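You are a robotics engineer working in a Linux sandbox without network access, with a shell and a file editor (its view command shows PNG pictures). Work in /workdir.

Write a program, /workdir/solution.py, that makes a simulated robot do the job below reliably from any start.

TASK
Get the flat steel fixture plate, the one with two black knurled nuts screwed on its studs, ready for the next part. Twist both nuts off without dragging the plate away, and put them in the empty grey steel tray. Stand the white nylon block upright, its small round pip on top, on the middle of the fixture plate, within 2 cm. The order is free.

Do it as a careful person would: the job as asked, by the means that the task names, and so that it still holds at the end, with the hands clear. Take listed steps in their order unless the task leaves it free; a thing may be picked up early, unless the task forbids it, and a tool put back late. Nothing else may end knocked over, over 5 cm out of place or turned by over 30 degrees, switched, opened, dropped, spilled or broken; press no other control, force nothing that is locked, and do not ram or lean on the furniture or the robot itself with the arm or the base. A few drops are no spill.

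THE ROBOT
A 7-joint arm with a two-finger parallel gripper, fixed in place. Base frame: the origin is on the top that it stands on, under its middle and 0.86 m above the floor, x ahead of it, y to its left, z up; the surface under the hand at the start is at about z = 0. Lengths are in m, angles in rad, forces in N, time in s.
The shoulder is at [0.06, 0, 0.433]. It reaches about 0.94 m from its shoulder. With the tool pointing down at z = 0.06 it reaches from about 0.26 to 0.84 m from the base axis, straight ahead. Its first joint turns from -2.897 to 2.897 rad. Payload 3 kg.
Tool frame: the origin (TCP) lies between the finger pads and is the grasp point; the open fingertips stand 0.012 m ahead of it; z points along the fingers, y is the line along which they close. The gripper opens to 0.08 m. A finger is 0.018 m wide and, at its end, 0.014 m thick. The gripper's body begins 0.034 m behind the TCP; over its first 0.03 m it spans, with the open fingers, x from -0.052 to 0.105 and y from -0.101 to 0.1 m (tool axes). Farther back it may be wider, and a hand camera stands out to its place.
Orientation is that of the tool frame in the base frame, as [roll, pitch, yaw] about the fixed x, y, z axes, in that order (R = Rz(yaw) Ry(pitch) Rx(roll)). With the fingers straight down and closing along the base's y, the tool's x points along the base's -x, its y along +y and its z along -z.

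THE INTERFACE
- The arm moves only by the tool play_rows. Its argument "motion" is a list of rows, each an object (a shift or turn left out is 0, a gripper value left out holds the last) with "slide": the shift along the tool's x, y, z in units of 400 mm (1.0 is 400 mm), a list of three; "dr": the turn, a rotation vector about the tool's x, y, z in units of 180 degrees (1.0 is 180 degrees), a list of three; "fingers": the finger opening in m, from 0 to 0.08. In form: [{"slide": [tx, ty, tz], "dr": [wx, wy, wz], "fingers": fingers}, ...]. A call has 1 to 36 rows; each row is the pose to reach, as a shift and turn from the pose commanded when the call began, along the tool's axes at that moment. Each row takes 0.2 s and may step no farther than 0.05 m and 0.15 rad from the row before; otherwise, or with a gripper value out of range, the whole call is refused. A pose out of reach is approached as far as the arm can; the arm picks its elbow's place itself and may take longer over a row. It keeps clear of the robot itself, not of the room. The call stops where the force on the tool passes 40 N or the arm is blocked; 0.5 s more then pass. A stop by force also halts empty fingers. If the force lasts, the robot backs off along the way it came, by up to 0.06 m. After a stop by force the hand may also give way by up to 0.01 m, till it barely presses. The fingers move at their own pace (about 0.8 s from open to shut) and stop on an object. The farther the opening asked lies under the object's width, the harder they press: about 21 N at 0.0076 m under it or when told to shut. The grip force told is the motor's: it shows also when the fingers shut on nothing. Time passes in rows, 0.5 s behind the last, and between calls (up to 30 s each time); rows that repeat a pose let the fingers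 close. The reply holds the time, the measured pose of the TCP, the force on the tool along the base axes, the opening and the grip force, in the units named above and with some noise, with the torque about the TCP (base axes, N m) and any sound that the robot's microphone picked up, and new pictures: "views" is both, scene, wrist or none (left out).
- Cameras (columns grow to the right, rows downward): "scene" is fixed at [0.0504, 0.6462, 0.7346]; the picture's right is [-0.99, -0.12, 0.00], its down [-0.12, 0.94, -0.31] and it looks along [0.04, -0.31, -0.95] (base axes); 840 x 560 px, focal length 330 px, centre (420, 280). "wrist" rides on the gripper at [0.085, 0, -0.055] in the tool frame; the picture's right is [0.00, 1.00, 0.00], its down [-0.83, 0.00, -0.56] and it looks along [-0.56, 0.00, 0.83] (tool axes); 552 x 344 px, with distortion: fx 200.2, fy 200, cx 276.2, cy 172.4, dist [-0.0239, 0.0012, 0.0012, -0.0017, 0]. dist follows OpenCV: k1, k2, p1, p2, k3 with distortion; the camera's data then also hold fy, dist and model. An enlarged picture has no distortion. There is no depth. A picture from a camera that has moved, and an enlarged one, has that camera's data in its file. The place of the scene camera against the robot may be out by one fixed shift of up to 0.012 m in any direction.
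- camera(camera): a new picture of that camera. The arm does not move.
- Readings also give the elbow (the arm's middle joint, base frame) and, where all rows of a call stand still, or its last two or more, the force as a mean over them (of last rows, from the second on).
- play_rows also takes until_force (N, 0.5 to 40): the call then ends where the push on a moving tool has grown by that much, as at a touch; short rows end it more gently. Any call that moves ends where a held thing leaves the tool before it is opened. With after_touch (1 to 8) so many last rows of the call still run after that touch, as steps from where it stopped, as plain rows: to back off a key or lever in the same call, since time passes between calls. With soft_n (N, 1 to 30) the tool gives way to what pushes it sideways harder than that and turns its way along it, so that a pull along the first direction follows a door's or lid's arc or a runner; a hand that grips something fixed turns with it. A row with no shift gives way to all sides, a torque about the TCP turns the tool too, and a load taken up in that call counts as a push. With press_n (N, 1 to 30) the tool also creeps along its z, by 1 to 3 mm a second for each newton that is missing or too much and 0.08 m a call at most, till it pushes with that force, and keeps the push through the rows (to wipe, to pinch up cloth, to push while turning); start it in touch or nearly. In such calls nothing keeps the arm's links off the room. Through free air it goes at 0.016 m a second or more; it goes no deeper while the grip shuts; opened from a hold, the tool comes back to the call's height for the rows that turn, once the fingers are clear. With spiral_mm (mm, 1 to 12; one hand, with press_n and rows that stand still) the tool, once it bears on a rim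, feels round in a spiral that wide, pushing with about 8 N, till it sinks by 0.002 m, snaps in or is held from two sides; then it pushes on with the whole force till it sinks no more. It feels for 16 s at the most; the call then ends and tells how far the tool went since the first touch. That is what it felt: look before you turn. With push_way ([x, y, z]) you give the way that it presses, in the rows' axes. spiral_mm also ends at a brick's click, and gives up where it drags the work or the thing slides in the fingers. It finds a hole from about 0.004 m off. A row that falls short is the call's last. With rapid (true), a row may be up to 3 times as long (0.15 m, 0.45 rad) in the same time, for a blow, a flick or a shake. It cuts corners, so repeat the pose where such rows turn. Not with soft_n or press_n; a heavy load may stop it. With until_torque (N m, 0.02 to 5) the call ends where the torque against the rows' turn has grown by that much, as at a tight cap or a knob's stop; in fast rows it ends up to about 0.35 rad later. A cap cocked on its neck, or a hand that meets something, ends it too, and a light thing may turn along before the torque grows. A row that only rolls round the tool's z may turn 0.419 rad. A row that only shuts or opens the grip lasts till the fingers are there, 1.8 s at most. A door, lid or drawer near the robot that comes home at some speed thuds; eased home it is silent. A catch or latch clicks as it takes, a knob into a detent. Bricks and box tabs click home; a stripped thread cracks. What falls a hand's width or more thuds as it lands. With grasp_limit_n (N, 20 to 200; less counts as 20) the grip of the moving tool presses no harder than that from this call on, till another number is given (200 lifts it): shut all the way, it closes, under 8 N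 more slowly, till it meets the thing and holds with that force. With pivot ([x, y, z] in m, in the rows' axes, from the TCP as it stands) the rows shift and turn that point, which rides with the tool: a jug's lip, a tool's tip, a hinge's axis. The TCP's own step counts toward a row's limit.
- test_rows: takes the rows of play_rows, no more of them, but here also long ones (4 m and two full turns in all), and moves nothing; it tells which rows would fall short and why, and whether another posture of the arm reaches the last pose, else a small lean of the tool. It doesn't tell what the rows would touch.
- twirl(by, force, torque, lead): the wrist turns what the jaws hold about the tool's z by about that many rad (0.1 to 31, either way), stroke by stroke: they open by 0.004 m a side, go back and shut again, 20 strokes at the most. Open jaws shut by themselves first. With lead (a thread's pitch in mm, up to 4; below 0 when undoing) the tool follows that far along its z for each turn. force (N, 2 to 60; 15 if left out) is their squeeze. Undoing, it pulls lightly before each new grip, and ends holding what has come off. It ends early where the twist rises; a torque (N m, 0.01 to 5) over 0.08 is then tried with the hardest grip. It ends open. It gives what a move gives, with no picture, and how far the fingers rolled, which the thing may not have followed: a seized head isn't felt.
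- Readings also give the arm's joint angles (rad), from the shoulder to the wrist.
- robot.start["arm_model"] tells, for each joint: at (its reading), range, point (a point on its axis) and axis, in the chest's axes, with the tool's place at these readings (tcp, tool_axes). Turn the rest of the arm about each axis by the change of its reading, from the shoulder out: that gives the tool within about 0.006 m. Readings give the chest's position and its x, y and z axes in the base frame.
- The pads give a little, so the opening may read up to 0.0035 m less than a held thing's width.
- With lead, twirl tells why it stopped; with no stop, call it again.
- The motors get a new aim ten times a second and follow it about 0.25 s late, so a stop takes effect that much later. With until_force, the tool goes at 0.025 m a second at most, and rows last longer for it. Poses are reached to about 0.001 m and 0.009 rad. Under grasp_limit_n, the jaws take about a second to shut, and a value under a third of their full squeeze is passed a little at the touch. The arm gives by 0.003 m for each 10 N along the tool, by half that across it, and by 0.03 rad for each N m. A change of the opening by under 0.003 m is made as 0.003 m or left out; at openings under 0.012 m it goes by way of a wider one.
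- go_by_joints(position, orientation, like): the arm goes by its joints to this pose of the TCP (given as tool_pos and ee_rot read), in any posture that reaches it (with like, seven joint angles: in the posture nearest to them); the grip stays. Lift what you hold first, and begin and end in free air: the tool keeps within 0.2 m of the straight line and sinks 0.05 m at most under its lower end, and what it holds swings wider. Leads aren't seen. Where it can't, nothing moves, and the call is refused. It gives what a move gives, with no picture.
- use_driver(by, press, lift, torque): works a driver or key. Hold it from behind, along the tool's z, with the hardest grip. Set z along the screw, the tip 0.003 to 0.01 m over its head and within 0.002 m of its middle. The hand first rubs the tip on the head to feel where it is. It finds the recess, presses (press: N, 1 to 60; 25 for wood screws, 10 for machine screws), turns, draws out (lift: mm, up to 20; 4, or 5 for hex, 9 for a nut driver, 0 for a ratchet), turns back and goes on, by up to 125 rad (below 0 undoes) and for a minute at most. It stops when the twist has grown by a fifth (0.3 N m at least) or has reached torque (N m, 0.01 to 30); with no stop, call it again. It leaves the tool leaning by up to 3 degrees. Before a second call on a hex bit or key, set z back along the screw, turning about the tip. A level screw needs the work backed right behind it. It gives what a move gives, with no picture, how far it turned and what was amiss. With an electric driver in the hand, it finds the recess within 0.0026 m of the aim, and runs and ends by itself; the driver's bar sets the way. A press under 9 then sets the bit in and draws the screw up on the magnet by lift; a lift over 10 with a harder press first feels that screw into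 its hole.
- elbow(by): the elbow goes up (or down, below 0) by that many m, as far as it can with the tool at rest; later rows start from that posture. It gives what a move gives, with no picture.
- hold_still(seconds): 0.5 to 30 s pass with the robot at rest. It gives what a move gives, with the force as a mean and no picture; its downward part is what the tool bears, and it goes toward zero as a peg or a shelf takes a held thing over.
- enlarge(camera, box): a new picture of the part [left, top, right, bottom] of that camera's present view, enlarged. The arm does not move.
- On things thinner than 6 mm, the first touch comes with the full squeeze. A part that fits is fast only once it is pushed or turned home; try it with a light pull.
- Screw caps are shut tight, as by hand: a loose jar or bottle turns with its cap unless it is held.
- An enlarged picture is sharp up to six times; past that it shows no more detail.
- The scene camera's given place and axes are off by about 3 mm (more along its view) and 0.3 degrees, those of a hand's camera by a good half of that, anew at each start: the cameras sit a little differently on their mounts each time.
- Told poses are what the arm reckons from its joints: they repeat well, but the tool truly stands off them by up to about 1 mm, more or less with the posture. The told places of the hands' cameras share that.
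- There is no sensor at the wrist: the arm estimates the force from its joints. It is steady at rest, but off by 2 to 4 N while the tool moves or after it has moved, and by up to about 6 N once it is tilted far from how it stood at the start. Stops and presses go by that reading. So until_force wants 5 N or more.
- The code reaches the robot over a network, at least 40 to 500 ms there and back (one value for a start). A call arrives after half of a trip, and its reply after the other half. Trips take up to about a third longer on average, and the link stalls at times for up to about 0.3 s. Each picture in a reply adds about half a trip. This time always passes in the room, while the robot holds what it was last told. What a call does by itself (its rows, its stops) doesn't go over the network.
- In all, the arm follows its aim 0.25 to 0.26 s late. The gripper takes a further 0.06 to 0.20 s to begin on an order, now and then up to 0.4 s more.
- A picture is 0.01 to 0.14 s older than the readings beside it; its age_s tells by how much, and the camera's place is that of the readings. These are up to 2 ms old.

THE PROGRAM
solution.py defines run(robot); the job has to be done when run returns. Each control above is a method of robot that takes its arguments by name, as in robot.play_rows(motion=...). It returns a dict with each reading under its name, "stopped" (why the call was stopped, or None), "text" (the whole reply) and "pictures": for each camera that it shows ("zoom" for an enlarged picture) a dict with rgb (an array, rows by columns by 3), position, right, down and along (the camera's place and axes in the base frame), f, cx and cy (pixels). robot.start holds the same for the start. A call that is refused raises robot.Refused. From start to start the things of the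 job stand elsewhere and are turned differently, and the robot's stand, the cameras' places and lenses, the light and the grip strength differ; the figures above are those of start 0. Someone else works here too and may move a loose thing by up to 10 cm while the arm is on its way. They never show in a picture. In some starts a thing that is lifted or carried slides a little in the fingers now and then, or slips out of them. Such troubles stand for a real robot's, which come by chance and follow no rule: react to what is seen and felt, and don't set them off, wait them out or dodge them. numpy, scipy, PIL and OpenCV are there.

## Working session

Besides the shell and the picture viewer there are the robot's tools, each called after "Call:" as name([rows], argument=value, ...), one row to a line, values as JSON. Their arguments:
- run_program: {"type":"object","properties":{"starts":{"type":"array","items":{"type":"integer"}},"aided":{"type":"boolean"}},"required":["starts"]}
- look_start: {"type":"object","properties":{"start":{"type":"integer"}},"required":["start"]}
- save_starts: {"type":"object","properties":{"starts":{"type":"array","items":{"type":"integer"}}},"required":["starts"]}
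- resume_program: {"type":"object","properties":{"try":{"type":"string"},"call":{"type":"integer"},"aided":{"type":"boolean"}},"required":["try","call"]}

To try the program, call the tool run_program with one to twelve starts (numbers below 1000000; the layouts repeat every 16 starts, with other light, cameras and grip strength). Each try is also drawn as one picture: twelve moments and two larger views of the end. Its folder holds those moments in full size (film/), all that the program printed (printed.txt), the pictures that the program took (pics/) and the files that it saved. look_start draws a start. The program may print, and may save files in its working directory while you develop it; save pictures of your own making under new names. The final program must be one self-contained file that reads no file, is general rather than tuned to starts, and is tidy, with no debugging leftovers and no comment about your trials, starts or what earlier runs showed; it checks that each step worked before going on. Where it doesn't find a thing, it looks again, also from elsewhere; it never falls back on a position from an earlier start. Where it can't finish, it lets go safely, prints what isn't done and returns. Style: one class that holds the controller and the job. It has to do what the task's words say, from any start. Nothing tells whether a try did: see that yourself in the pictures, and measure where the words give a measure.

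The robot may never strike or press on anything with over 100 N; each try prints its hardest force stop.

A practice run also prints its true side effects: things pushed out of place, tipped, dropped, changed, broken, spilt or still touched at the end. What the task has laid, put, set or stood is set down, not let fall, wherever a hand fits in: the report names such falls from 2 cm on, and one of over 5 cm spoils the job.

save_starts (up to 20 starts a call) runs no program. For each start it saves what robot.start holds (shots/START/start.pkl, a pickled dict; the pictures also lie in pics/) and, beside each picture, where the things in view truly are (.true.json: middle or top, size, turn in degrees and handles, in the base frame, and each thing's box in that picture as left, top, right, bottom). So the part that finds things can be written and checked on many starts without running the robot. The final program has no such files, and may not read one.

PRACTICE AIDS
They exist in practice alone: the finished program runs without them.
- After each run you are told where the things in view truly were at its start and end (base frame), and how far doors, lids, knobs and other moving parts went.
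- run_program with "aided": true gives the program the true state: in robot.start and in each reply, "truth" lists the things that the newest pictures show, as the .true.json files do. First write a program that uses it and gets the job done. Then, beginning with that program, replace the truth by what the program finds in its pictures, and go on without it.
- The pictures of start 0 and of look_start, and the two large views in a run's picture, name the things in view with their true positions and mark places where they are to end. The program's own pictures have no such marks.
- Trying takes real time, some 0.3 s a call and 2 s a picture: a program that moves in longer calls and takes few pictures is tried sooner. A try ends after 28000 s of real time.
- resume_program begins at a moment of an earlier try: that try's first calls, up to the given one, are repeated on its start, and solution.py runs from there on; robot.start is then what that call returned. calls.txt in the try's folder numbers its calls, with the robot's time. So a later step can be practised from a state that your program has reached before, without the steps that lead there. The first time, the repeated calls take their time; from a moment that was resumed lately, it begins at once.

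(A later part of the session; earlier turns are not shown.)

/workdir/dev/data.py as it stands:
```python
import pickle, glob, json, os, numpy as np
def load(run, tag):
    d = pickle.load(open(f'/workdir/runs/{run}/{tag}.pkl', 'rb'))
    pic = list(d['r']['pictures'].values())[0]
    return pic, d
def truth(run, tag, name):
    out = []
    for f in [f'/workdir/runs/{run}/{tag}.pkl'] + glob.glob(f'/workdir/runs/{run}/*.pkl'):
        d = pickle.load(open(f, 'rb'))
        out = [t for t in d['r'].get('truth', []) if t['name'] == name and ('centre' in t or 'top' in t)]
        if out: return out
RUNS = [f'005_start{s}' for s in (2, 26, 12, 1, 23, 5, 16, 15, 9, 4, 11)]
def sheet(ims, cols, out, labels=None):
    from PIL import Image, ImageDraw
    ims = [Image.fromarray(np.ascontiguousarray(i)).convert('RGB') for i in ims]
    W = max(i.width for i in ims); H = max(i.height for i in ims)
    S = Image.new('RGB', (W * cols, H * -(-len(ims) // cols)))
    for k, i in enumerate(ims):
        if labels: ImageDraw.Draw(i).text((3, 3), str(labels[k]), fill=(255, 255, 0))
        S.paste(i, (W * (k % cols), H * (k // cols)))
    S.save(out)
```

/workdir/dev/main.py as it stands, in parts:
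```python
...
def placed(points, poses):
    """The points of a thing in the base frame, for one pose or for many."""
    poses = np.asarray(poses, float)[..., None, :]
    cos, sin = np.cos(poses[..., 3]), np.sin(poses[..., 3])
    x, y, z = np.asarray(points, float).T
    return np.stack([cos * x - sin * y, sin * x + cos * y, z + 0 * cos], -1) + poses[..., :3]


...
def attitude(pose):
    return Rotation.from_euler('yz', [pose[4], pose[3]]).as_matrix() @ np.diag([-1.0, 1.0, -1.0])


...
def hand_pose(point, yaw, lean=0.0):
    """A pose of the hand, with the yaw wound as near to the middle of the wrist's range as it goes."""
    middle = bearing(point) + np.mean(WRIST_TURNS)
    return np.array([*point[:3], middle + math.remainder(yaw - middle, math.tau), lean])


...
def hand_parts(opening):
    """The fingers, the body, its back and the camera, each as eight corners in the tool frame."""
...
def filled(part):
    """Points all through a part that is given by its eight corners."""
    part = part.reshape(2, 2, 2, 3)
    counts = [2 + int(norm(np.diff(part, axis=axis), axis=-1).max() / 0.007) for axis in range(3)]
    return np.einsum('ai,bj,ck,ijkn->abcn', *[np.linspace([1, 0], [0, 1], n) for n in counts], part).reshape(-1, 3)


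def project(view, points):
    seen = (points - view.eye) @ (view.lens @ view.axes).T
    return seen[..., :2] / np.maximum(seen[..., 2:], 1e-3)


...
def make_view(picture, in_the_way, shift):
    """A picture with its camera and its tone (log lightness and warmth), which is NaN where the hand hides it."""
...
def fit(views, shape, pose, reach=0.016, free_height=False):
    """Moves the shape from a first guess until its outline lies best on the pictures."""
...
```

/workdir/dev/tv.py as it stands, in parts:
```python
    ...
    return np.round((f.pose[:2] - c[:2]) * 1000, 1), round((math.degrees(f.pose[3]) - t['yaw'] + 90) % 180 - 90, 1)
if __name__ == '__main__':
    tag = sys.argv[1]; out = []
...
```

Call:
run_program(starts=[0,7,44])

```text
start 0: the program ran to its end; ended at 1012 s after 382 calls; force stops 0; side effects: none; picture: runs/012_start0/film.png
truly, at the start (base frame, m): fixture plate middle [0.403, 0.403, 0.023], turned 45.0 degrees; arbor tray top [0.58, 0.58, 0.004], turned 45.0 degrees; nylon blank middle [0.387, 0.699, 0.022], turned 45.0 degrees; knurled nut middle [0.375, 0.375, 0.038], turned 45.0 degrees; knurled nut middle [0.431, 0.431, 0.038], turned 45.0 degrees; front bush middle [0.156, 0.41, 0.027], slid to 0.0 (shut 0.0, open 0.016); steel link middle [0.167, 0.421, 0.011], turned 45.0 degrees; press ram middle [-0.014, 0.368, 0.243], slid to 0.0 (shut 0.0, open 0.06); rear bush middle [0.092, 0.474, 0.027], slid to 0.0 (shut 0.0, open 0.016); steel link middle [0.103, 0.485, 0.011], turned 45.0 degrees; press lever middle [-0.031, 0.458, 0.326], turned to 0.0 degrees (shut 0.0, open 150.0); arbor tray middle [0.58, 0.58, 0.02], turned 45.0 degrees
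truly, at the end (base frame, m): fixture plate middle [0.402, 0.401, 0.023], turned 45.0 degrees; arbor tray top [0.58, 0.58, 0.004], turned 45.0 degrees; nylon blank middle [0.387, 0.699, 0.022], turned 45.0 degrees; press lever middle [-0.031, 0.458, 0.326], turned to 0.0 degrees (shut 0.0, open 150.0); rear bush middle [0.092, 0.474, 0.027], slid to 0.0 (shut 0.0, open 0.016); collet middle [0.12, 0.636, 0.024], turned 45.0 degrees; steel link middle [0.103, 0.485, 0.011], turned 45.0 degrees; front bush middle [0.156, 0.41, 0.027], slid to 0.0 (shut 0.0, open 0.016); collet middle [0.093, 0.68, 0.024], turned 85.0 degrees; steel link middle [0.167, 0.421, 0.011], turned 45.0 degrees; collet tray middle [0.134, 0.686, 0.01], turned 45.0 degrees; end mill middle [-0.021, 0.714, 0.055], turned 45.0 degrees; collet middle [0.147, 0.733, 0.024], turned 105.0 degrees; end mill middle [0.011, 0.746, 0.057], turned 45.0 degrees; end mill middle [0.043, 0.778, 0.059], turned 45.0 degrees; collet nut middle [0.318, 0.714, 0.083], turned 45.0 degrees
truly, parts that move: front bush slides from 0 (shut) to 16 (open) mm: 0 at the start, 0 to 0 on the way, 0 at the end; press ram slides from 0 (shut) to 60 (open) mm: 0 at the start, 0 to 0 on the way, 0 at the end; rear bush slides from 0 (shut) to 16 (open) mm: 0 at the start, 0 to 0 on the way, 0 at the end; press lever turns from 0 (shut) to 150 (open) degrees: 0 at the start, 0 to 0 on the way, 0 at the end; nylon pip slides from 0 (shut) to 5 (open) mm: -0 at the start, -0 to -0 on the way, -0 at the end; aluminium pip slides from 0 (shut) to 5 (open) mm: -0 at the start, -0 to -0 on the way, -0 at the end; brass pip slides from 0 (shut) to 5 (open) mm: 0 at the start, 0 to 0 on the way, 0 at the end
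Looking again, as there is no room to take the nut.
Looking again, as there is no room to take the nut.
Looking again, as there is no room to take the nut.
Looking again, as there is no room to take the nut.
Looking again, as there is no room to take the nut.
Looking again, as there is no room to take the nut.
Looking again, as there is no room to take the nut.
Looking again, as there is no room to take the nut.
Looking again, as there is no room to take the nut.
Looking again, as there is no room to take the nut.
Looking again, as there is no room to take the nut.
Looking again, as there is no room to take the nut.
Looking again, as there is no room to take the nut.
Looking again, as there is no room to take the nut.
Not done: the nuts are not off and in the tray; the block is not on the plate.

start 7: the program ran to its end; ended at 803 s after 333 calls; force stops 0; side effects: none; picture: runs/012_start7/film.png
truly, at the start (base frame, m): fixture plate middle [0.438, 0.438, 0.023], turned 45.0 degrees; arbor tray top [0.615, 0.615, 0.004], turned 45.0 degrees; nylon blank middle [0.49, 0.718, 0.022], turned 45.0 degrees; press lever middle [0.005, 0.493, 0.326], turned to 0.0 degrees (shut 0.0, open 150.0); press ram middle [0.021, 0.403, 0.243], slid to 0.0 (shut 0.0, open 0.06); rear bush middle [0.127, 0.509, 0.027], slid to 0.0 (shut 0.0, open 0.016); front bush middle [0.191, 0.445, 0.027], slid to 0.0 (shut 0.0, open 0.016); steel link middle [0.139, 0.52, 0.011], turned 45.0 degrees; steel link middle [0.202, 0.457, 0.011], turned 45.0 degrees; collet middle [0.156, 0.672, 0.024], turned 45.0 degrees; collet middle [0.129, 0.716, 0.024], turned 85.0 degrees; end mill middle [0.014, 0.75, 0.055], turned 45.0 degrees; collet tray middle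 [0.17, 0.721, 0.01], turned 45.0 degrees; knurled nut middle [0.41, 0.41, 0.038], turned 45.0 degrees; end mill middle [0.046, 0.781, 0.057], turned 45.0 degrees; collet middle [0.182, 0.769, 0.024], turned 105.0 degrees
truly, at the end (base frame, m): fixture plate middle [0.438, 0.438, 0.023], turned 45.0 degrees; arbor tray top [0.615, 0.615, 0.004], turned 45.0 degrees; nylon blank middle [0.49, 0.718, 0.022], turned 45.0 degrees; collet nut middle [0.354, 0.749, 0.083], turned 45.0 degrees; collet middle [0.354, 0.749, 0.072], turned 65.0 degrees; nylon pip middle [0.49, 0.718, 0.044], slid to -0.0 (shut 0.0, open 0.005); collet chuck middle [0.354, 0.749, 0.042], turned 45.0 degrees; knurled nut middle [0.573, 0.573, 0.014], turned 134.0 degrees; knurled nut middle [0.606, 0.605, 0.014], turned 133.0 degrees; arbor tray middle [0.615, 0.615, 0.02], turned 45.0 degrees; front bush middle [0.191, 0.445, 0.027], slid to 0.0 (shut 0.0, open 0.016); steel link middle [0.202, 0.457, 0.011], turned 45.0 degrees; aluminium pip middle [0.576, 0.781, 0.044], slid to -0.0 (shut 0.0, open 0.005); collet middle [0.156, 0.672, 0.024], turned 45.0 degrees; rear bush middle [0.127, 0.509, 0.027], slid to 0.0 (shut 0.0, open 0.016); steel link middle [0.139, 0.52, 0.011], turned 45.0 degrees
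truly, parts that move: press lever turns from 0 (shut) to 150 (open) degrees: 0 at the start, 0 to 0 on the way, 0 at the end; press ram slides from 0 (shut) to 60 (open) mm: 0 at the start, 0 to 0 on the way, 0 at the end; rear bush slides from 0 (shut) to 16 (open) mm: 0 at the start, 0 to 0 on the way, 0 at the end; front bush slides from 0 (shut) to 16 (open) mm: 0 at the start, 0 to 0 on the way, 0 at the end; nylon pip slides from 0 (shut) to 5 (open) mm: -0 at the start, -0 to -0 on the way, -0 at the end; aluminium pip slides from 0 (shut) to 5 (open) mm: -0 at the start, -0 to -0 on the way, -0 at the end; brass pip slides from 0 (shut) to 5 (open) mm: 0 at the start, 0 to 0 on the way, 0 at the end
Looking again, as there is no room to take the nylon block.
Looking again, as there is no room to take the nylon block.
Looking again, as there is no room to take the nylon block.
Looking again, as there is no room to take the nylon block.
Looking again, as there is no room to take the nylon block.
Looking again, as there is no room to take the nylon block.
Looking again, as there is no room to take the nylon block.
Looking again, as there is no room to take the nylon block.
Looking again, as there is no room to take the nylon block.
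Looking again, as there is no room to take the nylon block.
Looking again, as there is no room to take the nylon block.
Looking again, as there is no room to take the nylon block.
Looking again, as there is no room to take the nylon block.
Looking again, as there is no room to take the nylon block.
Not done: the block is not on the plate.

start 44: the program ran to its end; ended at 1012 s after 403 calls; force stops 0; side effects: none; picture: runs/012_start44/film.png
truly, at the start (base frame, m): fixture plate middle [0.474, 0.474, 0.023], turned 45.0 degrees; arbor tray top [0.651, 0.65, 0.004], turned 45.0 degrees; nylon blank middle [0.427, 0.6, 0.022], turned 45.0 degrees; press lever middle [0.04, 0.529, 0.326], turned to 0.0 degrees (shut 0.0, open 150.0); press ram middle [0.057, 0.438, 0.243], slid to 0.0 (shut 0.0, open 0.06); rear bush middle [0.163, 0.544, 0.027], slid to 0.0 (shut 0.0, open 0.016); steel link middle [0.174, 0.556, 0.011], turned 45.0 degrees; front bush middle [0.226, 0.481, 0.027], slid to 0.0 (shut 0.0, open 0.016); steel link middle [0.238, 0.492, 0.011], turned 45.0 degrees; end mill middle [0.05, 0.785, 0.055], turned 45.0 degrees; measuring jug middle [-0.074, 0.76, 0.073], turned -45.0 degrees; collet middle [0.191, 0.707, 0.024], turned 45.0 degrees; collet middle [0.164, 0.751, 0.024], turned 85.0 degrees; end mill middle [0.081, 0.817, 0.057], turned 45.0 degrees; dull burr middle [-0.007, 0.303, 0.006], slid to 0.0 (shut 0.0, open 0.003); end mill middle [0.113, 0.848, 0.059], turned 45.0 degrees
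truly, at the end (base frame, m): fixture plate middle [0.472, 0.473, 0.023], turned 45.0 degrees; arbor tray top [0.651, 0.65, 0.004], turned 45.0 degrees; nylon blank middle [0.427, 0.6, 0.022], turned 45.0 degrees; press lever middle [0.04, 0.529, 0.326], turned to 0.0 degrees (shut 0.0, open 150.0); press ram middle [0.057, 0.438, 0.243], slid to 0.0 (shut 0.0, open 0.06); rear bush middle [0.163, 0.544, 0.027], slid to 0.0 (shut 0.0, open 0.016); collet middle [0.191, 0.707, 0.024], turned 45.0 degrees; steel link middle [0.174, 0.556, 0.011], turned 45.0 degrees; collet middle [0.164, 0.751, 0.024], turned 85.0 degrees; front bush middle [0.226, 0.481, 0.027], slid to 0.0 (shut 0.0, open 0.016); steel link middle [0.238, 0.492, 0.011], turned 45.0 degrees; end mill middle [0.05, 0.785, 0.055], turned 45.0 degrees; collet tray middle [0.205, 0.757, 0.01], turned 45.0 degrees; end mill middle [0.081, 0.817, 0.057], turned 45.0 degrees; collet middle [0.217, 0.804, 0.024], turned 105.0 degrees; end mill middle [0.113, 0.848, 0.059], turned 45.0 degrees
truly, parts that move: press lever turns from 0 (shut) to 150 (open) degrees: 0 at the start, 0 to 0 on the way, 0 at the end; press ram slides from 0 (shut) to 60 (open) mm: 0 at the start, 0 to 0 on the way, 0 at the end; rear bush slides from 0 (shut) to 16 (open) mm: 0 at the start, 0 to 0 on the way, 0 at the end; front bush slides from 0 (shut) to 16 (open) mm: 0 at the start, 0 to 0 on the way, 0 at the end; dull burr slides from 0 (shut) to 3 (open) mm: 0 at the start, 0 to 0 on the way, 0 at the end; bright burr slides from 0 (shut) to 3 (open) mm: -0 at the start, -0 to -0 on the way, -0 at the end; nylon pip slides from 0 (shut) to 5 (open) mm: -0 at the start, -0 to -0 on the way, -0 at the end; middle bench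 drawer slides from 0 (shut) to 360 (open) mm: 0 at the start, 0 to 0 on the way, 0 at the end
Looking again, as the grey tray does not show clearly.
Looking again, as there is no room to take the nut.
Looking again, as there is no room to take the nut.
Looking again, as the grey tray does not show clearly.
Looking again, as there is no room to take the nut.
Looking again, as there is no room to take the nut.
Looking again, as there is no room to take the nut.
Looking again, as there is no room to take the nut.
Looking again, as there is no room to take the nut.
Looking again, as there is no room to take the nut.
Looking again, as there is no room to take the nut.
Looking again, as there is no room to take the nut.
Looking again, as there is no room to take the nut.
Looking again, as there is no room to take the nut.
Looking again, as there is no room to take the nut.
Looking again, as there is no room to take the nut.
Not done: the nuts are not off and in the tray; the block is not on the plate.
```

```bash
cd /workdir && cat > dev/show.py <<'E'
"""show.py run v1 v2 ... : views with their best fits -> view/a.png"""
import sys, pickle, numpy as np, cv2
sys.path.insert(0,'/workdir/dev')
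import main as m
from data import sheet
def getview(run,n):
    v=m.make_view(*pickle.load(open(f'/workdir/runs/{run}/v{n:03d}.pkl','rb'))); v.n=n; return v
def fits(run):
    return pickle.load(open(f'/workdir/runs/{run}/fits.pkl','rb'))[0]
def draw(img,v,shape,pose,col,text=''):
    px=m.project(v,m.placed(shape.points,pose))
    cv2.polylines(img,[cv2.convexHull(np.round(np.clip(px,-3000,3000)*8).astype(np.int32))],True,col,1,cv2.LINE_AA,3)
    if text: cv2.putText(img,text,tuple(int(x) for x in np.clip([px[:,0].min(),px[:,1].min()-3],[0,20],[470,340])),0,0.4,col,1,cv2.LINE_AA)
def picture(run,n,gain=1.3):
    v=getview(run,n); img=np.clip(v.rgb*gain,0,255).astype(np.uint8)
    edge=cv2.morphologyEx(v.hidden.astype(np.uint8),cv2.MORPH_GRADIENT,np.ones((2,2),np.uint8))>0; img[edge]=(90,90,255)
    done=[]
    for ns,name,pose,s,w,*_ in sorted([f for f in fits(run) if n in f[0]],key=lambda f:-(f[3]+f[4])):
        if len(done)<4 and all(np.linalg.norm(pose[:2]-p[:2])>.02 or name[:3]!=k[:3] for k,p in done):
            done.append((name,pose)); draw(img,v,getattr(m,name),pose,(0,255,0) if w>.09 else (255,80,80),f'{name.replace("_ON_","")[:6]} {s:.2f}/{w:.2f}')
    return img
if __name__=='__main__':
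    ims=[];lab=[];run=None
    for a in sys.argv[1:]:
        if 'start' in a: run=a
        else: ims.append(picture(run,int(a))); lab.append(f'{run} v{a}')
    sheet(ims,min(3,len(ims)),'/workdir/view/a.png',lab)
E
cut -c1-230 runs/012_start0/log.txt | head -75
```

```text
> leave_start [] t 0.0
> next_step [] t 6.9
 > find [[rec]; [0.42, 0.22, 0.36]] t 6.9
    v0 [0.4201, 0.2203, 0.3298, 0.5516, 0.005]
  < spot [PLATE[0.4018, 0.4017, 0.0, 0.7815] s0.42/0.32 seen1.00 w-0.03 sp0.76; PLATE[0.5265, 0.5311, 0.0, 2.3749] s0.29/0.09 seen0.77 w-0.10 sp0.57; PLATE[0.3455, 0.7188, 0.0, -0.1279] s0.20/0.04 seen1.00 w-0.03 sp1.53; PLATE[0.4
    v1 [0.4201, 0.2203, 0.3298, 0.5516, 0.005]
 < find PLATE[0.402, 0.4023, 0.0, 0.7867] s0.58/0.41 seen1.00 w-0.03 sp0.93
 > calibrate [] t 8.9
     v2 [0.4024, 0.4027, 0.1696, 0.2666, -0.005]
  < look_again [PLATE[0.4031, 0.4023, 0.0, 0.784] s0.57/0.44 seen1.00 w-0.02 sp1.39; rec]
     v3 [0.4028, 0.4025, 0.1695, 3.4156, 0.0]
  < look_again [PLATE[0.4011, 0.4039, 0.0, 0.7917] s0.53/0.45 seen1.00 w-0.01 sp0.84; rec]
 > find [[rec]; [0.4011, 0.4039, 0.0, 0.7917]] t 20.7
    v4 [0.4014, 0.4038, 0.3302, 0.8606, 0.005]
  < spot [TRAY[0.5788, 0.5798, 0.0, 0.7816] s0.32/0.22 seen1.00 w-0.13 sp0.51; TRAY[0.1356, 0.7086, 0.0, 0.8048] s0.23/-0.09 seen0.98 w-0.30 sp1.37]
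    v5 [0.4014, 0.4038, 0.3302, 0.8606, 0.005]
 < find TRAY[0.5781, 0.5802, 0.0, 0.7893] s0.44/0.28 seen1.00 w-0.13 sp0.52
     v6 [0.5683, 0.5692, 0.25, 0.8446, 0.003]
  < look_again [TRAY[0.5779, 0.5796, 0.0, 0.7872] s0.44/0.31 seen1.00 w-0.13 sp0.34; rec]
  < spot [NUT_ON_SIDE[0.6089, 0.6886, 0.0, 2.2874] s0.42/0.07 seen1.00 w-0.11 sp0.42; NUT_ON_SIDE[0.4809, 0.56, 0.004, -0.7923] s0.33/-0.01 seen1.00 w-0.14 sp0.38; NUT_ON_SIDE[0.6843, 0.6143, 0.0, 2.2232] s0.29/0.02 seen1.00 w-0.1
 < nuts_in_tray []
     v7 [0.4011, 0.4032, 0.1696, 2.3716, 0.0]
  < look_again [PLATE[0.4022, 0.4028, 0.0, 0.7867] s0.54/0.45 seen1.00 w-0.02 sp0.91; rec]
 < nuts_on_studs [NUT[0.3743, 0.3745, 0.028, 0.0] s0.68/0.46 seen1.00 w-0.02 sp0.39; NUT[0.432, 0.4275, 0.034, 0.0] s0.69/0.50 seen1.00 w-0.01 sp0.60]
 > unscrew [NUT[0.432, 0.4275, 0.034, 0.0] s0.69/0.50 seen1.00 w-0.01 sp0.60] t 35.4
    v8 [0.4331, 0.4275, 0.0935, 2.3496, 0.0]
    STOP 108.0 [0.43, 0.4305, 0.0531, 4.7977, -0.012] w 0.0425 F [1.1, -0.4, 0.3] None None -15.01
    STOP 179.6 [0.4299, 0.4304, 0.0584, 4.7957, -0.007] w 0.0425 F [0.2, 0.3, -0.4] None None -15.708
    STOP 222.8 [0.4294, 0.4307, 0.0662, 4.9738, -0.01] w 0.0274 F [1.6, 0.2, -0.9] it has come off its thread and is still held None -9.599
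  > take [NUT[0.4294, 0.4307, 0.0522, 0.0]] t 222.8
 > store_nut [] t 227.1
  < place_in_tray [0.5673, 0.569, 0.0183, 3.9288, 0.0]
  > carry [[0.5673, 0.569, 0.0183, 3.9288, 0.0]; fn] t 227.1
     v9 [0.567, 0.5692, 0.0845, 3.9326, -0.007]
  < still_there TRAY[0.583, 0.5843, 0.0, 0.7857] s0.56/0.43 seen0.41 w-0.12 sp0.51
  > set_down [[0.5673, 0.569, 0.0183, 3.9288, 0.0]] t 230.6
     STOP 239.6 [0.5681, 0.5696, 0.0269, 3.9256, -0.007] w 0.0274 F [1.4, 0.4, -0.8] stopped in row 14: the force on the tool changed by as much as was asked; the commanded po None None
  < set_down True
< next_step True
> next_step [] t 242.6
     v10 [0.568, 0.5682, 0.2496, 0.8396, 0.004]
  < look_again [TRAY[0.5779, 0.5797, 0.0, 0.7872] s0.44/0.32 seen1.00 w-0.13 sp0.43; rec]
  < spot [NUT[0.5655, 0.5688, 0.004, 1.0472] s0.39/0.14 seen1.00 w-0.03 sp0.46; NUT_ON_SIDE[0.6089, 0.6889, 0.0, 2.2656] s0.40/0.04 seen1.00 w-0.10 sp0.42; NUT_ON_SIDE[0.4795, 0.5563, 0.004, 0.777] s0.36/0.00 seen1.00 w-0.14 sp0.4
 < nuts_in_tray [NUT[0.5655, 0.5688, 0.004, 1.0472] s0.39/0.14 seen1.00 w-0.03 sp0.46]
     v11 [0.403, 0.4018, 0.17, 2.3726, 0.0]
  < look_again [PLATE[0.4015, 0.4017, 0.0, 0.7867] s0.54/0.44 seen1.00 w-0.02 sp0.84; rec]
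 < nuts_on_studs [NUT[0.3735, 0.3732, 0.028, 0.0] s0.69/0.46 seen1.00 w-0.02 sp0.43]
 > unscrew [NUT[0.3735, 0.3732, 0.028, 0.0] s0.69/0.46 seen1.00 w-0.02 sp0.43] t 256.0
    v12 [0.3731, 0.3732, 0.0872, 2.3796, -0.002]
    STOP 328.9 [0.3736, 0.3737, 0.0473, 4.9816, -0.009] w 0.0439 F [-0.8, 1.0, 0.5] None None -15.184
    STOP 401.6 [0.3737, 0.3734, 0.0514, 4.9906, 0.004] w 0.0439 F [0.9, -0.1, -0.4] None None -15.708
    STOP 444.7 [0.3732, 0.3742, 0.0593, 4.9846, 0.01] w 0.0281 F [1.1, 0.3, -1.3] it has come off its thread and is still held None -9.425
  > take [NUT[0.3732, 0.3742, 0.0453, 0.0]] t 444.7
 > store_nut [] t 448.9
  < place_in_tray [0.5356, 0.5372, 0.0181, 3.9288, 0.0]
  > carry [[0.5356, 0.5372, 0.0181, 3.9288, 0.0]; fn] t 448.9
     v13 [0.5352, 0.5383, 0.0846, 3.9306, -0.004]
  < still_there TRAY[0.5779, 0.579, 0.0, 0.7843] s0.60/0.49 seen0.44 w-0.12 sp0.71
  > set_down [[0.5356, 0.5372, 0.0181, 3.9288, 0.0]] t 453.7
     STOP 463.4 [0.5367, 0.537, 0.0194, 3.9236, 0.003] w 0.0281 F [2.4, 0.0, 0.4] stopped in row 17: the force on the tool changed by as much as was asked; the commanded po None None
  < set_down True
< next_step True
> next_step [] t 466.6
     v14 [0.5671, 0.5681, 0.2498, 0.8406, -0.002]
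  < look_again [TRAY[0.5783, 0.5797, 0.0, 0.786] s0.44/0.31 seen1.00 w-0.12 sp0.58; rec]
  < spot [NUT[0.5657, 0.5686, 0.004, 1.0472] s0.39/0.16 seen1.00 w-0.02 sp0.40; NUT_ON_SIDE[0.6093, 0.6886, 0.0, 2.2955] s0.40/0.05 seen1.00 w-0.11 sp0.43; NUT_ON_SIDE[0.4812, 0.5599, 0.004, -0.7923] s0.34/-0.01 seen1.00 w-0.14 sp
 < nuts_in_tray [NUT[0.5657, 0.5686, 0.004, 1.0472] s0.39/0.16 seen1.00 w-0.02 sp0.40]
     v15 [0.4023, 0.4016, 0.1703, 2.3706, 0.0]
  < look_again [PLATE[0.401, 0.4015, 0.0, 0.7867] s0.55/0.45 seen1.00 w-0.02 sp0.45; rec]
 < nuts_on_studs []
 > find [[rec; rec]; [0.401, 0.4015, 0.0, 0.7867]] t 480.1
    v16 [0.4009, 0.4014, 0.3308, 0.8616, -0.003]
  < spot [NUT[0.5638, 0.5669, 0.004, 0.0] s0.51/0.20 seen1.00 w-0.13 sp1.35; NUT_ON_SIDE[0.1187, 0.635, 0.0, 0.3794] s0.52/0.17 seen1.00 w-0.49 sp1.11; NUT_ON_SIDE[0.2929, 0.7715, 0.0, 2.3978] s0.50/0.12 seen1.00 w0.09 sp0.50; NUT
    v17 [0.4009, 0.4014, 0.3308, 0.8616, -0.003]
    v18 [0.4009, 0.4014, 0.3308, 0.8616, -0.003]
```

```bash
cd /workdir && python dev/show.py 012_start0 7 8 9 10 13 14 15 16 18; grep -n "find NUT" runs/012_start0/log.txt | head -3; grep -n "look_again\|! \|< find\|nuts_in\|still_there" runs/012_start44/log.txt | cut -c1-150 | head -40; head -8 runs/012_start44/log.txt | cut -c1-200; tail -1 runs/012_start*/log.txt
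```

```text
80: < find NUT[0.1132, 0.6395, 0.0, 3.6111] s0.57/0.13 seen1.00 w-0.37 sp1.43
109: < find NUT[0.1134, 0.6398, 0.0, 3.6643] s0.55/0.10 seen1.00 w-0.37 sp1.44
138: < find NUT[0.1135, 0.6394, 0.0, 3.6754] s0.55/0.13 seen1.00 w-0.38 sp1.37
9: < find PLATE[0.4718, 0.4719, 0.0, 0.7875] s0.58/0.38 seen1.00 w-0.01 sp1.34
12:  < look_again [PLATE[0.4732, 0.474, 0.0, 0.7845] s0.58/0.45 seen1.00 w0.04 sp1.33; rec]
14:  < look_again [PLATE[0.4741, 0.4722, 0.0, 0.7845] s0.55/0.47 seen1.00 w0.05 sp0.80; rec]
19: < find TRAY[0.6503, 0.6503, 0.0, 0.7865] s0.47/0.31 seen1.00 w-0.07 sp0.46
21:  < look_again [TRAY[0.6503, 0.6501, 0.0, 0.7865] s0.47/0.32 seen1.00 w-0.07 sp0.35; rec]
23: < nuts_in_tray []
25:  < look_again [PLATE[0.4738, 0.4725, 0.0, 0.7845] s0.58/0.48 seen1.00 w0.05 sp0.86; rec]
38:  < still_there None
44:    < find TRAY[0.6503, 0.6499, 0.0, 0.7854] s0.45/0.31 seen1.00 w-0.06 sp0.31
50:    < find TRAY[0.6498, 0.6498, 0.0, 0.784] s0.45/0.30 seen1.00 w-0.06 sp0.30
56:    < find TRAY[0.6501, 0.6499, 0.0, 0.7862] s0.43/0.28 seen1.00 w-0.06 sp0.30
57: ! store_nut RuntimeError('the grey tray does not show clearly')
58:! next_step RuntimeError('the grey tray does not show clearly')
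63:  < look_again [TRAY[0.6509, 0.6503, 0.0, 0.7865] s0.48/0.32 seen0.95 w-0.07 sp0.36; rec]
65: < nuts_in_tray []
67:  < look_again [PLATE[0.473, 0.4725, 0.0, 0.7952] s0.58/0.49 seen1.00 w0.05 sp0.80; rec]
78: < find NUT[0.1841, 0.7112, 0.0, 0.5067] s0.56/0.14 seen1.00 w-0.33 sp1.41
87: ! pick_up RuntimeError('there is no room to take the nut')
88:! next_step RuntimeError('there is no room to take the nut')
92:  < look_again [TRAY[0.6505, 0.6501, 0.0, 0.7865] s0.47/0.32 seen1.00 w-0.07 sp0.36; rec]
94: < nuts_in_tray []
96:  < look_again [PLATE[0.473, 0.4725, 0.0, 0.7952] s0.59/0.48 seen1.00 w0.05 sp0.80; rec]
104: < find NUT_ON_SIDE[0.6833, 0.7588, 0.004, 2.3205] s0.50/0.10 seen1.00 w-0.05 sp0.54
113: ! pick_up RuntimeError('there is no room to take the nut')
114:! next_step RuntimeError('there is no room to take the nut')
118:  < look_again [TRAY[0.6506, 0.6503, 0.0, 0.7846] s0.47/0.31 seen1.00 w-0.07 sp0.35; rec]
120: < nuts_in_tray [NUT_ON_SIDE[0.6825, 0.7589, 0.004, -0.862] s0.42/0.09 seen1.00 w-0.05 sp0.49]
122:  < look_again [PLATE[0.4722, 0.4725, 0.0, 0.7952] s0.59/0.49 seen1.00 w0.05 sp0.80; rec]
134:  < still_there None
140:    < find TRAY[0.6502, 0.6501, 0.0, 0.7856] s0.45/0.31 seen1.00 w-0.06 sp0.30
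146:    < find TRAY[0.6498, 0.6501, 0.0, 0.7847] s0.45/0.30 seen1.00 w-0.06 sp0.30
152:    < find TRAY[0.6499, 0.6505, 0.0, 0.7851] s0.45/0.30 seen1.00 w-0.06 sp0.30
153: ! store_nut RuntimeError('the grey tray does not show clearly')
154:! next_step RuntimeError('the grey tray does not show clearly')
159:  < look_again [TRAY[0.6503, 0.6501, 0.0, 0.7859] s0.47/0.31 seen0.94 w-0.07 sp0.35; rec]
161: < nuts_in_tray []
163:  < look_again [PLATE[0.4721, 0.4719, 0.0, 0.7922] s0.60/0.49 seen1.00 w0.05 sp0.43; rec]
174: < find NUT[0.1845, 0.7112, 0.0, 1.5708] s0.55/0.13 seen1.00 w-0.32 sp1.40
183: ! pick_up RuntimeError('there is no room to take the nut')
184:! next_step RuntimeError('there is no room to take the nut')
> leave_start [] t 0.0
   STOP 3.5 [0.0893, 0.5353, 0.3304, 0.0046, -0.005] w 0.0799 F [0.9, -0.7, 1.5] stopped in row 14: the force on the tool changed by as much as was asked; the commanded po None None
   STOP 7.4 [0.0635, 0.521, 0.3307, 0.0016, -0.004] w 0.0794 F [-0.2, 3.5, 1.8] stopped in row 7: the force on the tool changed by as much as was asked; the commanded pos None None
> next_step [] t 40.2
 > find [[rec]; [0.42, 0.22, 0.36]] t 40.2
    v0 [0.4202, 0.2202, 0.33, 0.5516, 0.002]
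  < spot [PLATE[0.4712, 0.4702, 0.0, 0.7875] s0.42/0.29 seen1.00 w-0.01 sp0.85; PLATE[0.2306, 0.7372, 0.0, 0.7962] s0.40/0.02 seen0.86 w-0.44 sp0.75; PLATE[0.2885, 0.7962, 0.0, 0.8054] s0.22/0.03 seen
    v1 [0.4202, 0.2202, 0.33, 0.5516, 0.002]tail: option used in invalid context -- 1
```

View /workdir/view/a.png

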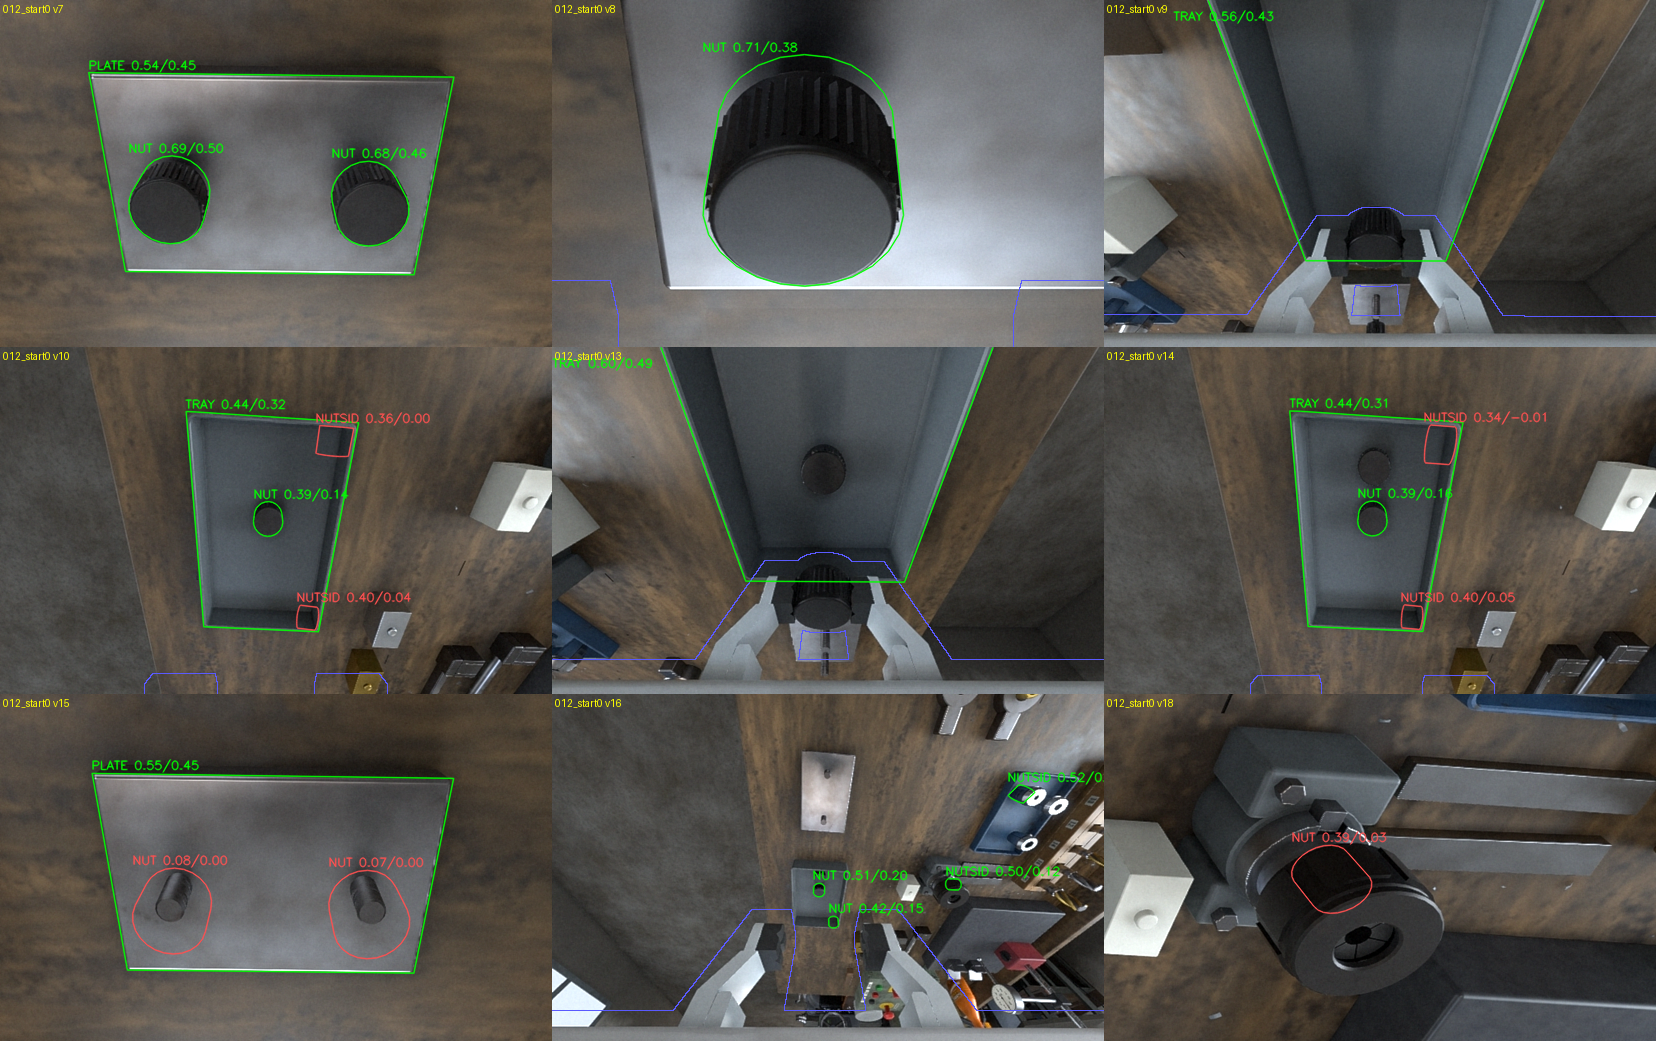

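```bash
cd /workdir && sed -n 26,45p runs/012_start44/log.txt | cut -c1-170; grep -n "find BLOCK\|scan\|camera_error" runs/012_start7/log.txt | head -4 | cut -c1-170; grep -h camera_error runs/012_start*/log.txt;  grep -A7 "> scan" runs/012_start7/log.txt | head -8 | cut -c1-100; grep -B1 "nuts_in_tray" runs/012_start7/log.txt | head -9| cut -c1-250; python dev/show.py 012_start44 6 9 10 14 15 012_start7 10 14 18 20
```

```text
 < nuts_on_studs [NUT[0.446, 0.444, 0.028, 0.0] s0.70/0.53 seen1.00 w0.05 sp0.41; NUT[0.5025, 0.5004, 0.028, 0.0] s0.68/0.54 seen1.00 w0.06 sp0.63]
 > unscrew [NUT[0.5025, 0.5004, 0.028, 0.0] s0.68/0.54 seen1.00 w0.06 sp0.63] t 66.3
    v8 [0.5022, 0.5005, 0.0867, 2.3476, -0.003]
    STOP 136.8 [0.5013, 0.5018, 0.0475, 4.6176, 0.002] w 0.0435 F [-1.4, 0.0, 1.3] None None -14.835
    STOP 208.3 [0.501, 0.5023, 0.0528, 4.6236, -0.004] w 0.0427 F [1.8, 1.6, 1.5] None None -15.708
    STOP 275.8 [0.5004, 0.5024, 0.0551, 1.9096, 0.007] w 0.0435 F [-0.3, 0.3, 1.5] None None -10.891
    STOP 313.6 [0.5009, 0.5028, 0.0617, 4.6986, 0.0] w 0.0275 F [-1.5, 1.3, 1.1] it has come off its thread and is still held None -5.969
  > take [NUT[0.5009, 0.5028, 0.0477, 0.0]] t 313.6
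 > store_nut [] t 317.2
  < place_in_tray [0.6079, 0.6076, 0.0223, 3.9281, 0.4]
  > carry [[0.6079, 0.6076, 0.0223, 3.9281, 0.4]; fn] t 317.2
     v9 [0.6082, 0.6076, 0.0847, 3.9304, 0.396]
  < still_there None
      v10 [0.5729, 0.5646, 0.2496, 0.8376, 0.002]
    > find [[rec]; [0.6503, 0.6501, 0.0, 0.7865]] t 328.7
       v11 [0.5621, 0.5521, 0.3304, 0.8276, -0.005]
     < spot [TRAY[0.6503, 0.6495, 0.0, 0.7819] s0.33/0.23 seen1.00 w-0.07 sp0.29]
       v12 [0.5621, 0.5521, 0.3304, 0.8276, -0.005]
    < find TRAY[0.6503, 0.6499, 0.0, 0.7854] s0.45/0.31 seen1.00 w-0.06 sp0.31
      v13 [0.572, 0.5647, 0.2504, 0.8376, -0.002]
80: < find BLOCK[0.4909, 0.7242, 0.0, 3.9188] s0.54/0.29 seen1.00 w0.06 sp0.79
82:  > scan [BLOCK[0.4909, 0.7242, 0.0, 3.9188] s0.54/0.29 seen1.00 w0.06 sp0.79] t 494.9
88:  < scan fn
109: < find BLOCK[0.491, 0.7244, 0.0, 3.9249] s0.54/0.28 seen1.00 w0.06 sp0.78
camera_error [0.0006, 0.0009, 0.0012] cpu 98 clock 1011.6
camera_error [-0.0002, -0.0008, -0.0008] cpu 92 clock 1011.9
camera_error [-0.0001, 0.002, 0.0011] cpu 90 clock 803.1
  > scan [BLOCK[0.4909, 0.7242, 0.0, 3.9188] s0.54/0.29 seen1.00 w0.06 sp0.79] t 494.9
     v22 [0.4247, 0.6118, 0.2506, 1.0286, -0.002]
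     v23 [0.4674, 0.5848, 0.2492, 1.0276, 0.002]
     v24 [0.4524, 0.6541, 0.2511, 1.0216, 0.009]
     v25 [0.3824, 0.6364, 0.2497, 1.0276, -0.004]
     v26 [0.3994, 0.5688, 0.2503, 1.0196, 0.003]
  < scan fn
 ! pick_up RuntimeError('there is no room to take the nylon block')
  < spot [NUT_ON_SIDE[0.6475, 0.7258, 0.0, 2.2769] s0.37/0.05 seen1.00 w-0.08 sp0.43; NUT_ON_SIDE[0.5205, 0.5993, 0.0, 2.3294] s0.32/-0.02 seen1.00 w-0.03 sp0.50; NUT_ON_SIDE[0.7236, 0.6508, 0.0, 2.1648] s0.26/0.04 seen1.00 w-0.11 sp0.17; NUT_ON_SIDE
 < nuts_in_tray []
--
  < spot [NUT[0.5733, 0.5733, 0.004, 2.618] s0.39/0.14 seen1.00 w0.06 sp0.63; NUT_ON_SIDE[0.649, 0.7268, 0.0, 2.2714] s0.38/0.06 seen1.00 w-0.08 sp0.43; NUT_ON_SIDE[0.5213, 0.6001, 0.0, 2.3379] s0.31/-0.03 seen1.00 w-0.03 sp0.50; NUT_ON_SIDE[0.7256, 
 < nuts_in_tray [NUT[0.5733, 0.5733, 0.004, 2.618] s0.39/0.14 seen1.00 w0.06 sp0.63]
--
  < spot [NUT[0.6061, 0.6057, 0.004, 0.0] s0.46/0.16 seen1.00 w-0.01 sp1.15; NUT_ON_SIDE[0.5575, 0.5586, 0.004, 0.7783] s0.36/0.09 seen1.00 w-0.04 sp0.84; NUT_ON_SIDE[0.6481, 0.7261, 0.0, 2.2745] s0.37/0.05 seen1.00 w-0.07 sp0.43; NUT_ON_SIDE[0.5203,
 < nuts_in_tray [NUT[0.6061, 0.6057, 0.004, 0.0] s0.46/0.16 seen1.00 w-0.01 sp1.15; NUT_ON_SIDE[0.5575, 0.5586, 0.004, 0.7783] s0.36/0.09 seen1.00 w-0.04 sp0.84]
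--
```

View /workdir/view/a.png

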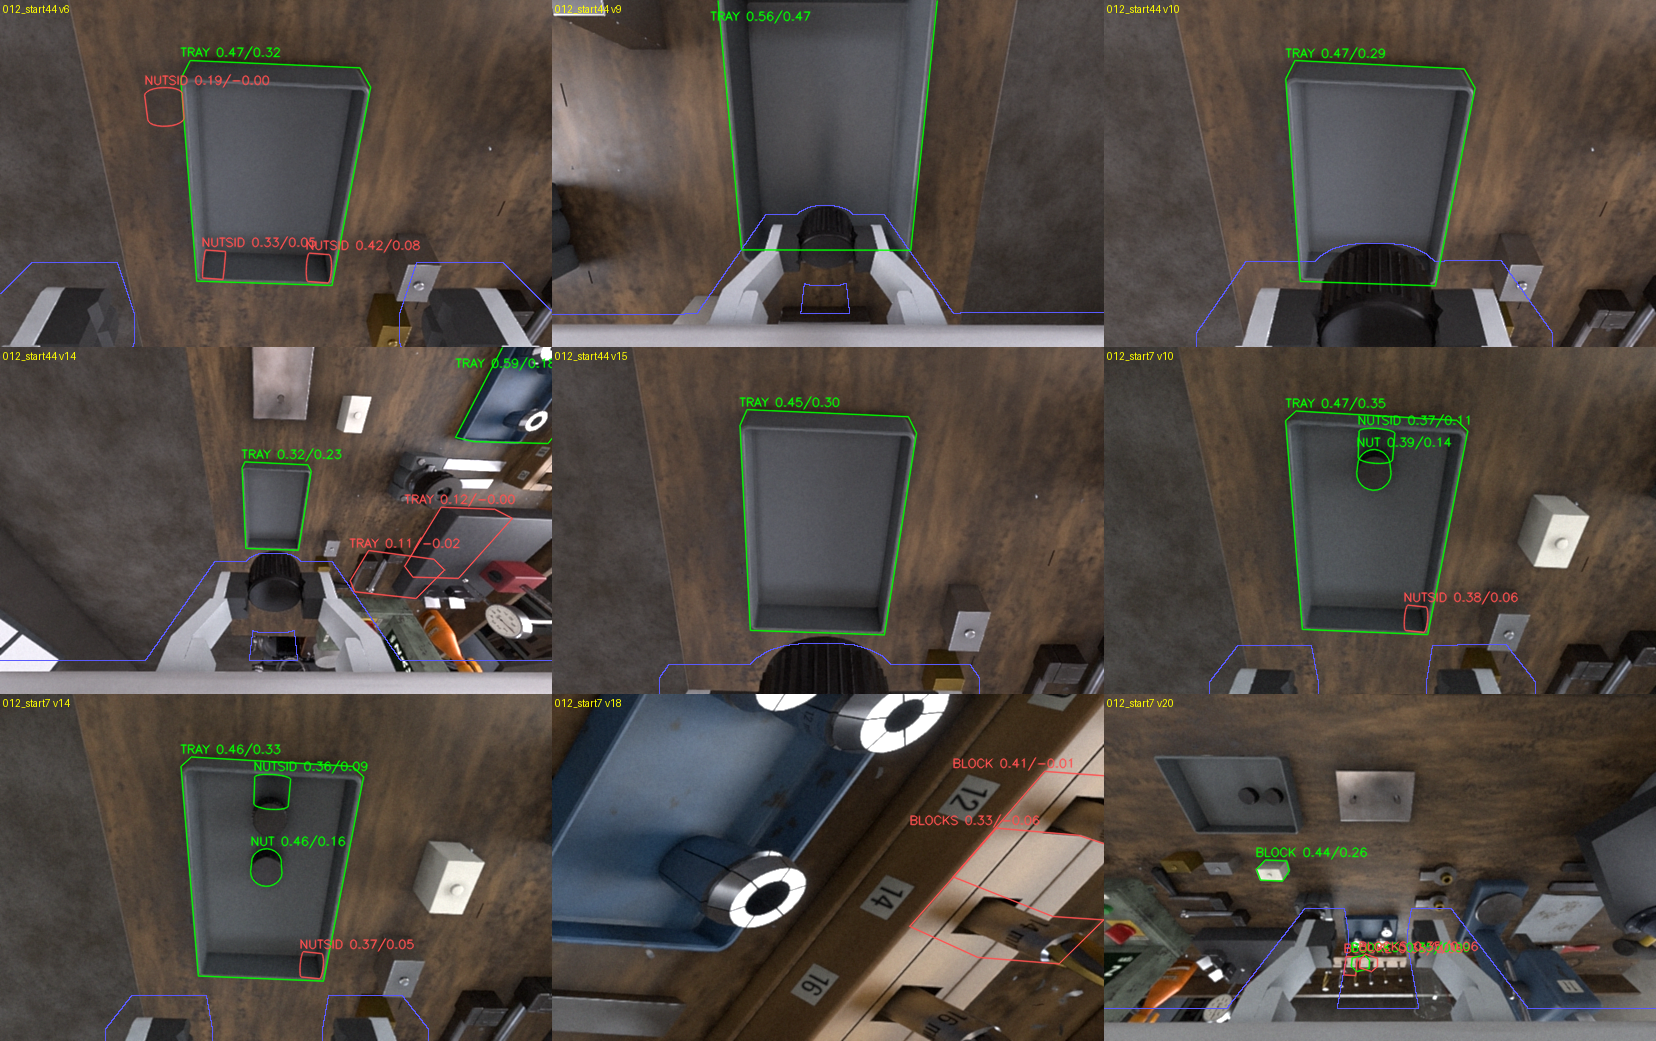

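```bash
cd /workdir/dev && cat > t1.py <<'E'
from show import *
import math
run='012_start7'; T=np.array([.49,.718,0,math.pi/4])
for cue in ((1,0,0),(1,-1,0),(.7,-1.5,0)):
    for s in m.BLOCKS: s.cue=cue
    for ns in ([21],[22],[23],[24],[25],[26],[22,23,24,25,26]):
        vs=[getview(run,n) for n in ns]
        r=[m.fit(vs,s,T+[0.003,0.003,0,t]) for s,t in ((m.BLOCK,0),(m.BLOCK_ON_END,0),(m.BLOCK_ON_SIDE,1.57))]
        print(cue,ns,np.round((r[0].pose-T)[[0,1,3]]*1000,1),' '.join(f'{f.score:.2f}/{f.weakest:.2f}' for f in r))
for z in (.022,.03):
  for lean in np.arange(.3,1.0,.1):
    for back in (0,.01):
        p=m.hand_pose(T[:3]+[-back*.707,-back*.707,z],T[3]+math.pi,lean)
        axis=m.attitude(p)[:,2]; w=p[:3]-.207*axis-m.SHOULDER
        hand=np.vstack([m.filled(q) for q in m.hand_parts(.054)])@m.attitude(p).T+p[:3]
        print(z,round(lean,1),back,round(.719-math.hypot(np.linalg.norm(np.cross(w,axis))-.088,w@axis),4),round(hand[:,2].min(),4),end=' | ')
    print()
E
python t1.py
```

```text
(1, 0, 0) [21] [ 0.7  6.2 -5.1] 0.54/0.30 0.26/-0.01 0.40/-0.00
(1, 0, 0) [22] [  1.8   3.3 -21.9] 0.58/0.34 0.51/0.24 0.32/-0.06
(1, 0, 0) [23] [  1.8   4.2 -22.8] 0.54/0.29 0.41/0.12 0.33/0.01
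(1, 0, 0) [24] [ 0.8  2.5 -8.5] 0.63/0.48 0.52/0.22 0.32/-0.06
(1, 0, 0) [25] [2.5 2.7 0. ] 0.62/0.39 0.62/0.34 0.35/-0.02
(1, 0, 0) [26] [  2.5   4.  -19.3] 0.57/0.31 0.54/0.35 0.34/-0.02
(1, 0, 0) [22, 23, 24, 25, 26] [  1.8   3.1 -16.2] 0.57/0.35 0.50/0.24 0.26/-0.03
(1, -1, 0) [21] [  0.7   6.2 -12.8] 0.63/0.34 0.33/0.01 0.46/-0.01
(1, -1, 0) [22] [  1.7   3.5 -27. ] 0.64/0.37 0.58/0.27 0.37/-0.04
(1, -1, 0) [23] [  1.9   4.5 -27.9] 0.60/0.31 0.49/0.17 0.40/0.03
(1, -1, 0) [24] [ 0.8  2.7 -8.5] 0.69/0.52 0.58/0.25 0.37/-0.03
(1, -1, 0) [25] [2.5 2.7 0. ] 0.68/0.44 0.68/0.39 0.38/-0.02
(1, -1, 0) [26] [  2.4   4.2 -27. ] 0.64/0.34 0.60/0.35 0.41/0.00
(1, -1, 0) [22, 23, 24, 25, 26] [  1.8   3.3 -16.2] 0.64/0.38 0.58/0.28 0.33/-0.01
(0.7, -1.5, 0) [21] [  0.7   6.4 -12.8] 0.57/0.25 0.39/-0.02 0.44/-0.01
(0.7, -1.5, 0) [22] [  1.9   3.7 -27. ] 0.56/0.27 0.51/0.20 0.35/-0.02
(0.7, -1.5, 0) [23] [  1.8   4.5 -28.8] 0.55/0.25 0.45/0.15 0.37/0.04
(0.7, -1.5, 0) [24] [  1.2   3.1 -16.2] 0.60/0.38 0.52/0.21 0.35/-0.01
(0.7, -1.5, 0) [25] [2.7 2.9 0. ] 0.60/0.35 0.61/0.34 0.37/0.00
(0.7, -1.5, 0) [26] [  2.5   4.5 -30.4] 0.57/0.26 0.54/0.28 0.38/0.01
(0.7, -1.5, 0) [22, 23, 24, 25, 26] [  2.    3.6 -16.2] 0.56/0.28 0.51/0.22 0.30/0.01
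0.022 0.3 0 -0.0141 0.0076 | 0.022 0.3 0.01 -0.005 0.0076 | 
0.022 0.4 0 -0.0041 0.0071 | 0.022 0.4 0.01 0.0049 0.0071 | 
0.022 0.5 0 0.0035 0.0067 | 0.022 0.5 0.01 0.0124 0.0067 | 
0.022 0.6 0 0.0085 0.0064 | 0.022 0.6 0.01 0.0174 0.0064 | 
0.022 0.7 0 0.0111 0.0064 | 0.022 0.7 0.01 0.0199 0.0064 | 
0.022 0.8 0 0.0114 0.0065 | 0.022 0.8 0.01 0.0201 0.0065 | 
0.022 0.9 0 0.0099 0.0067 | 0.022 0.9 0.01 0.0186 0.0067 | 
0.03 0.3 0 -0.0116 0.0156 | 0.03 0.3 0.01 -0.0024 0.0156 | 
0.03 0.4 0 -0.0014 0.0151 | 0.03 0.4 0.01 0.0077 0.0151 | 
0.03 0.5 0 0.0064 0.0147 | 0.03 0.5 0.01 0.0154 0.0147 | 
0.03 0.6 0 0.0117 0.0144 | 0.03 0.6 0.01 0.0206 0.0144 | 
0.03 0.7 0 0.0145 0.0144 | 0.03 0.7 0.01 0.0233 0.0144 | 
0.03 0.8 0 0.015 0.0145 | 0.03 0.8 0.01 0.0237 0.0145 | 
0.03 0.9 0 0.0136 0.0147 | 0.03 0.9 0.01 0.0223 0.0147 | 
```

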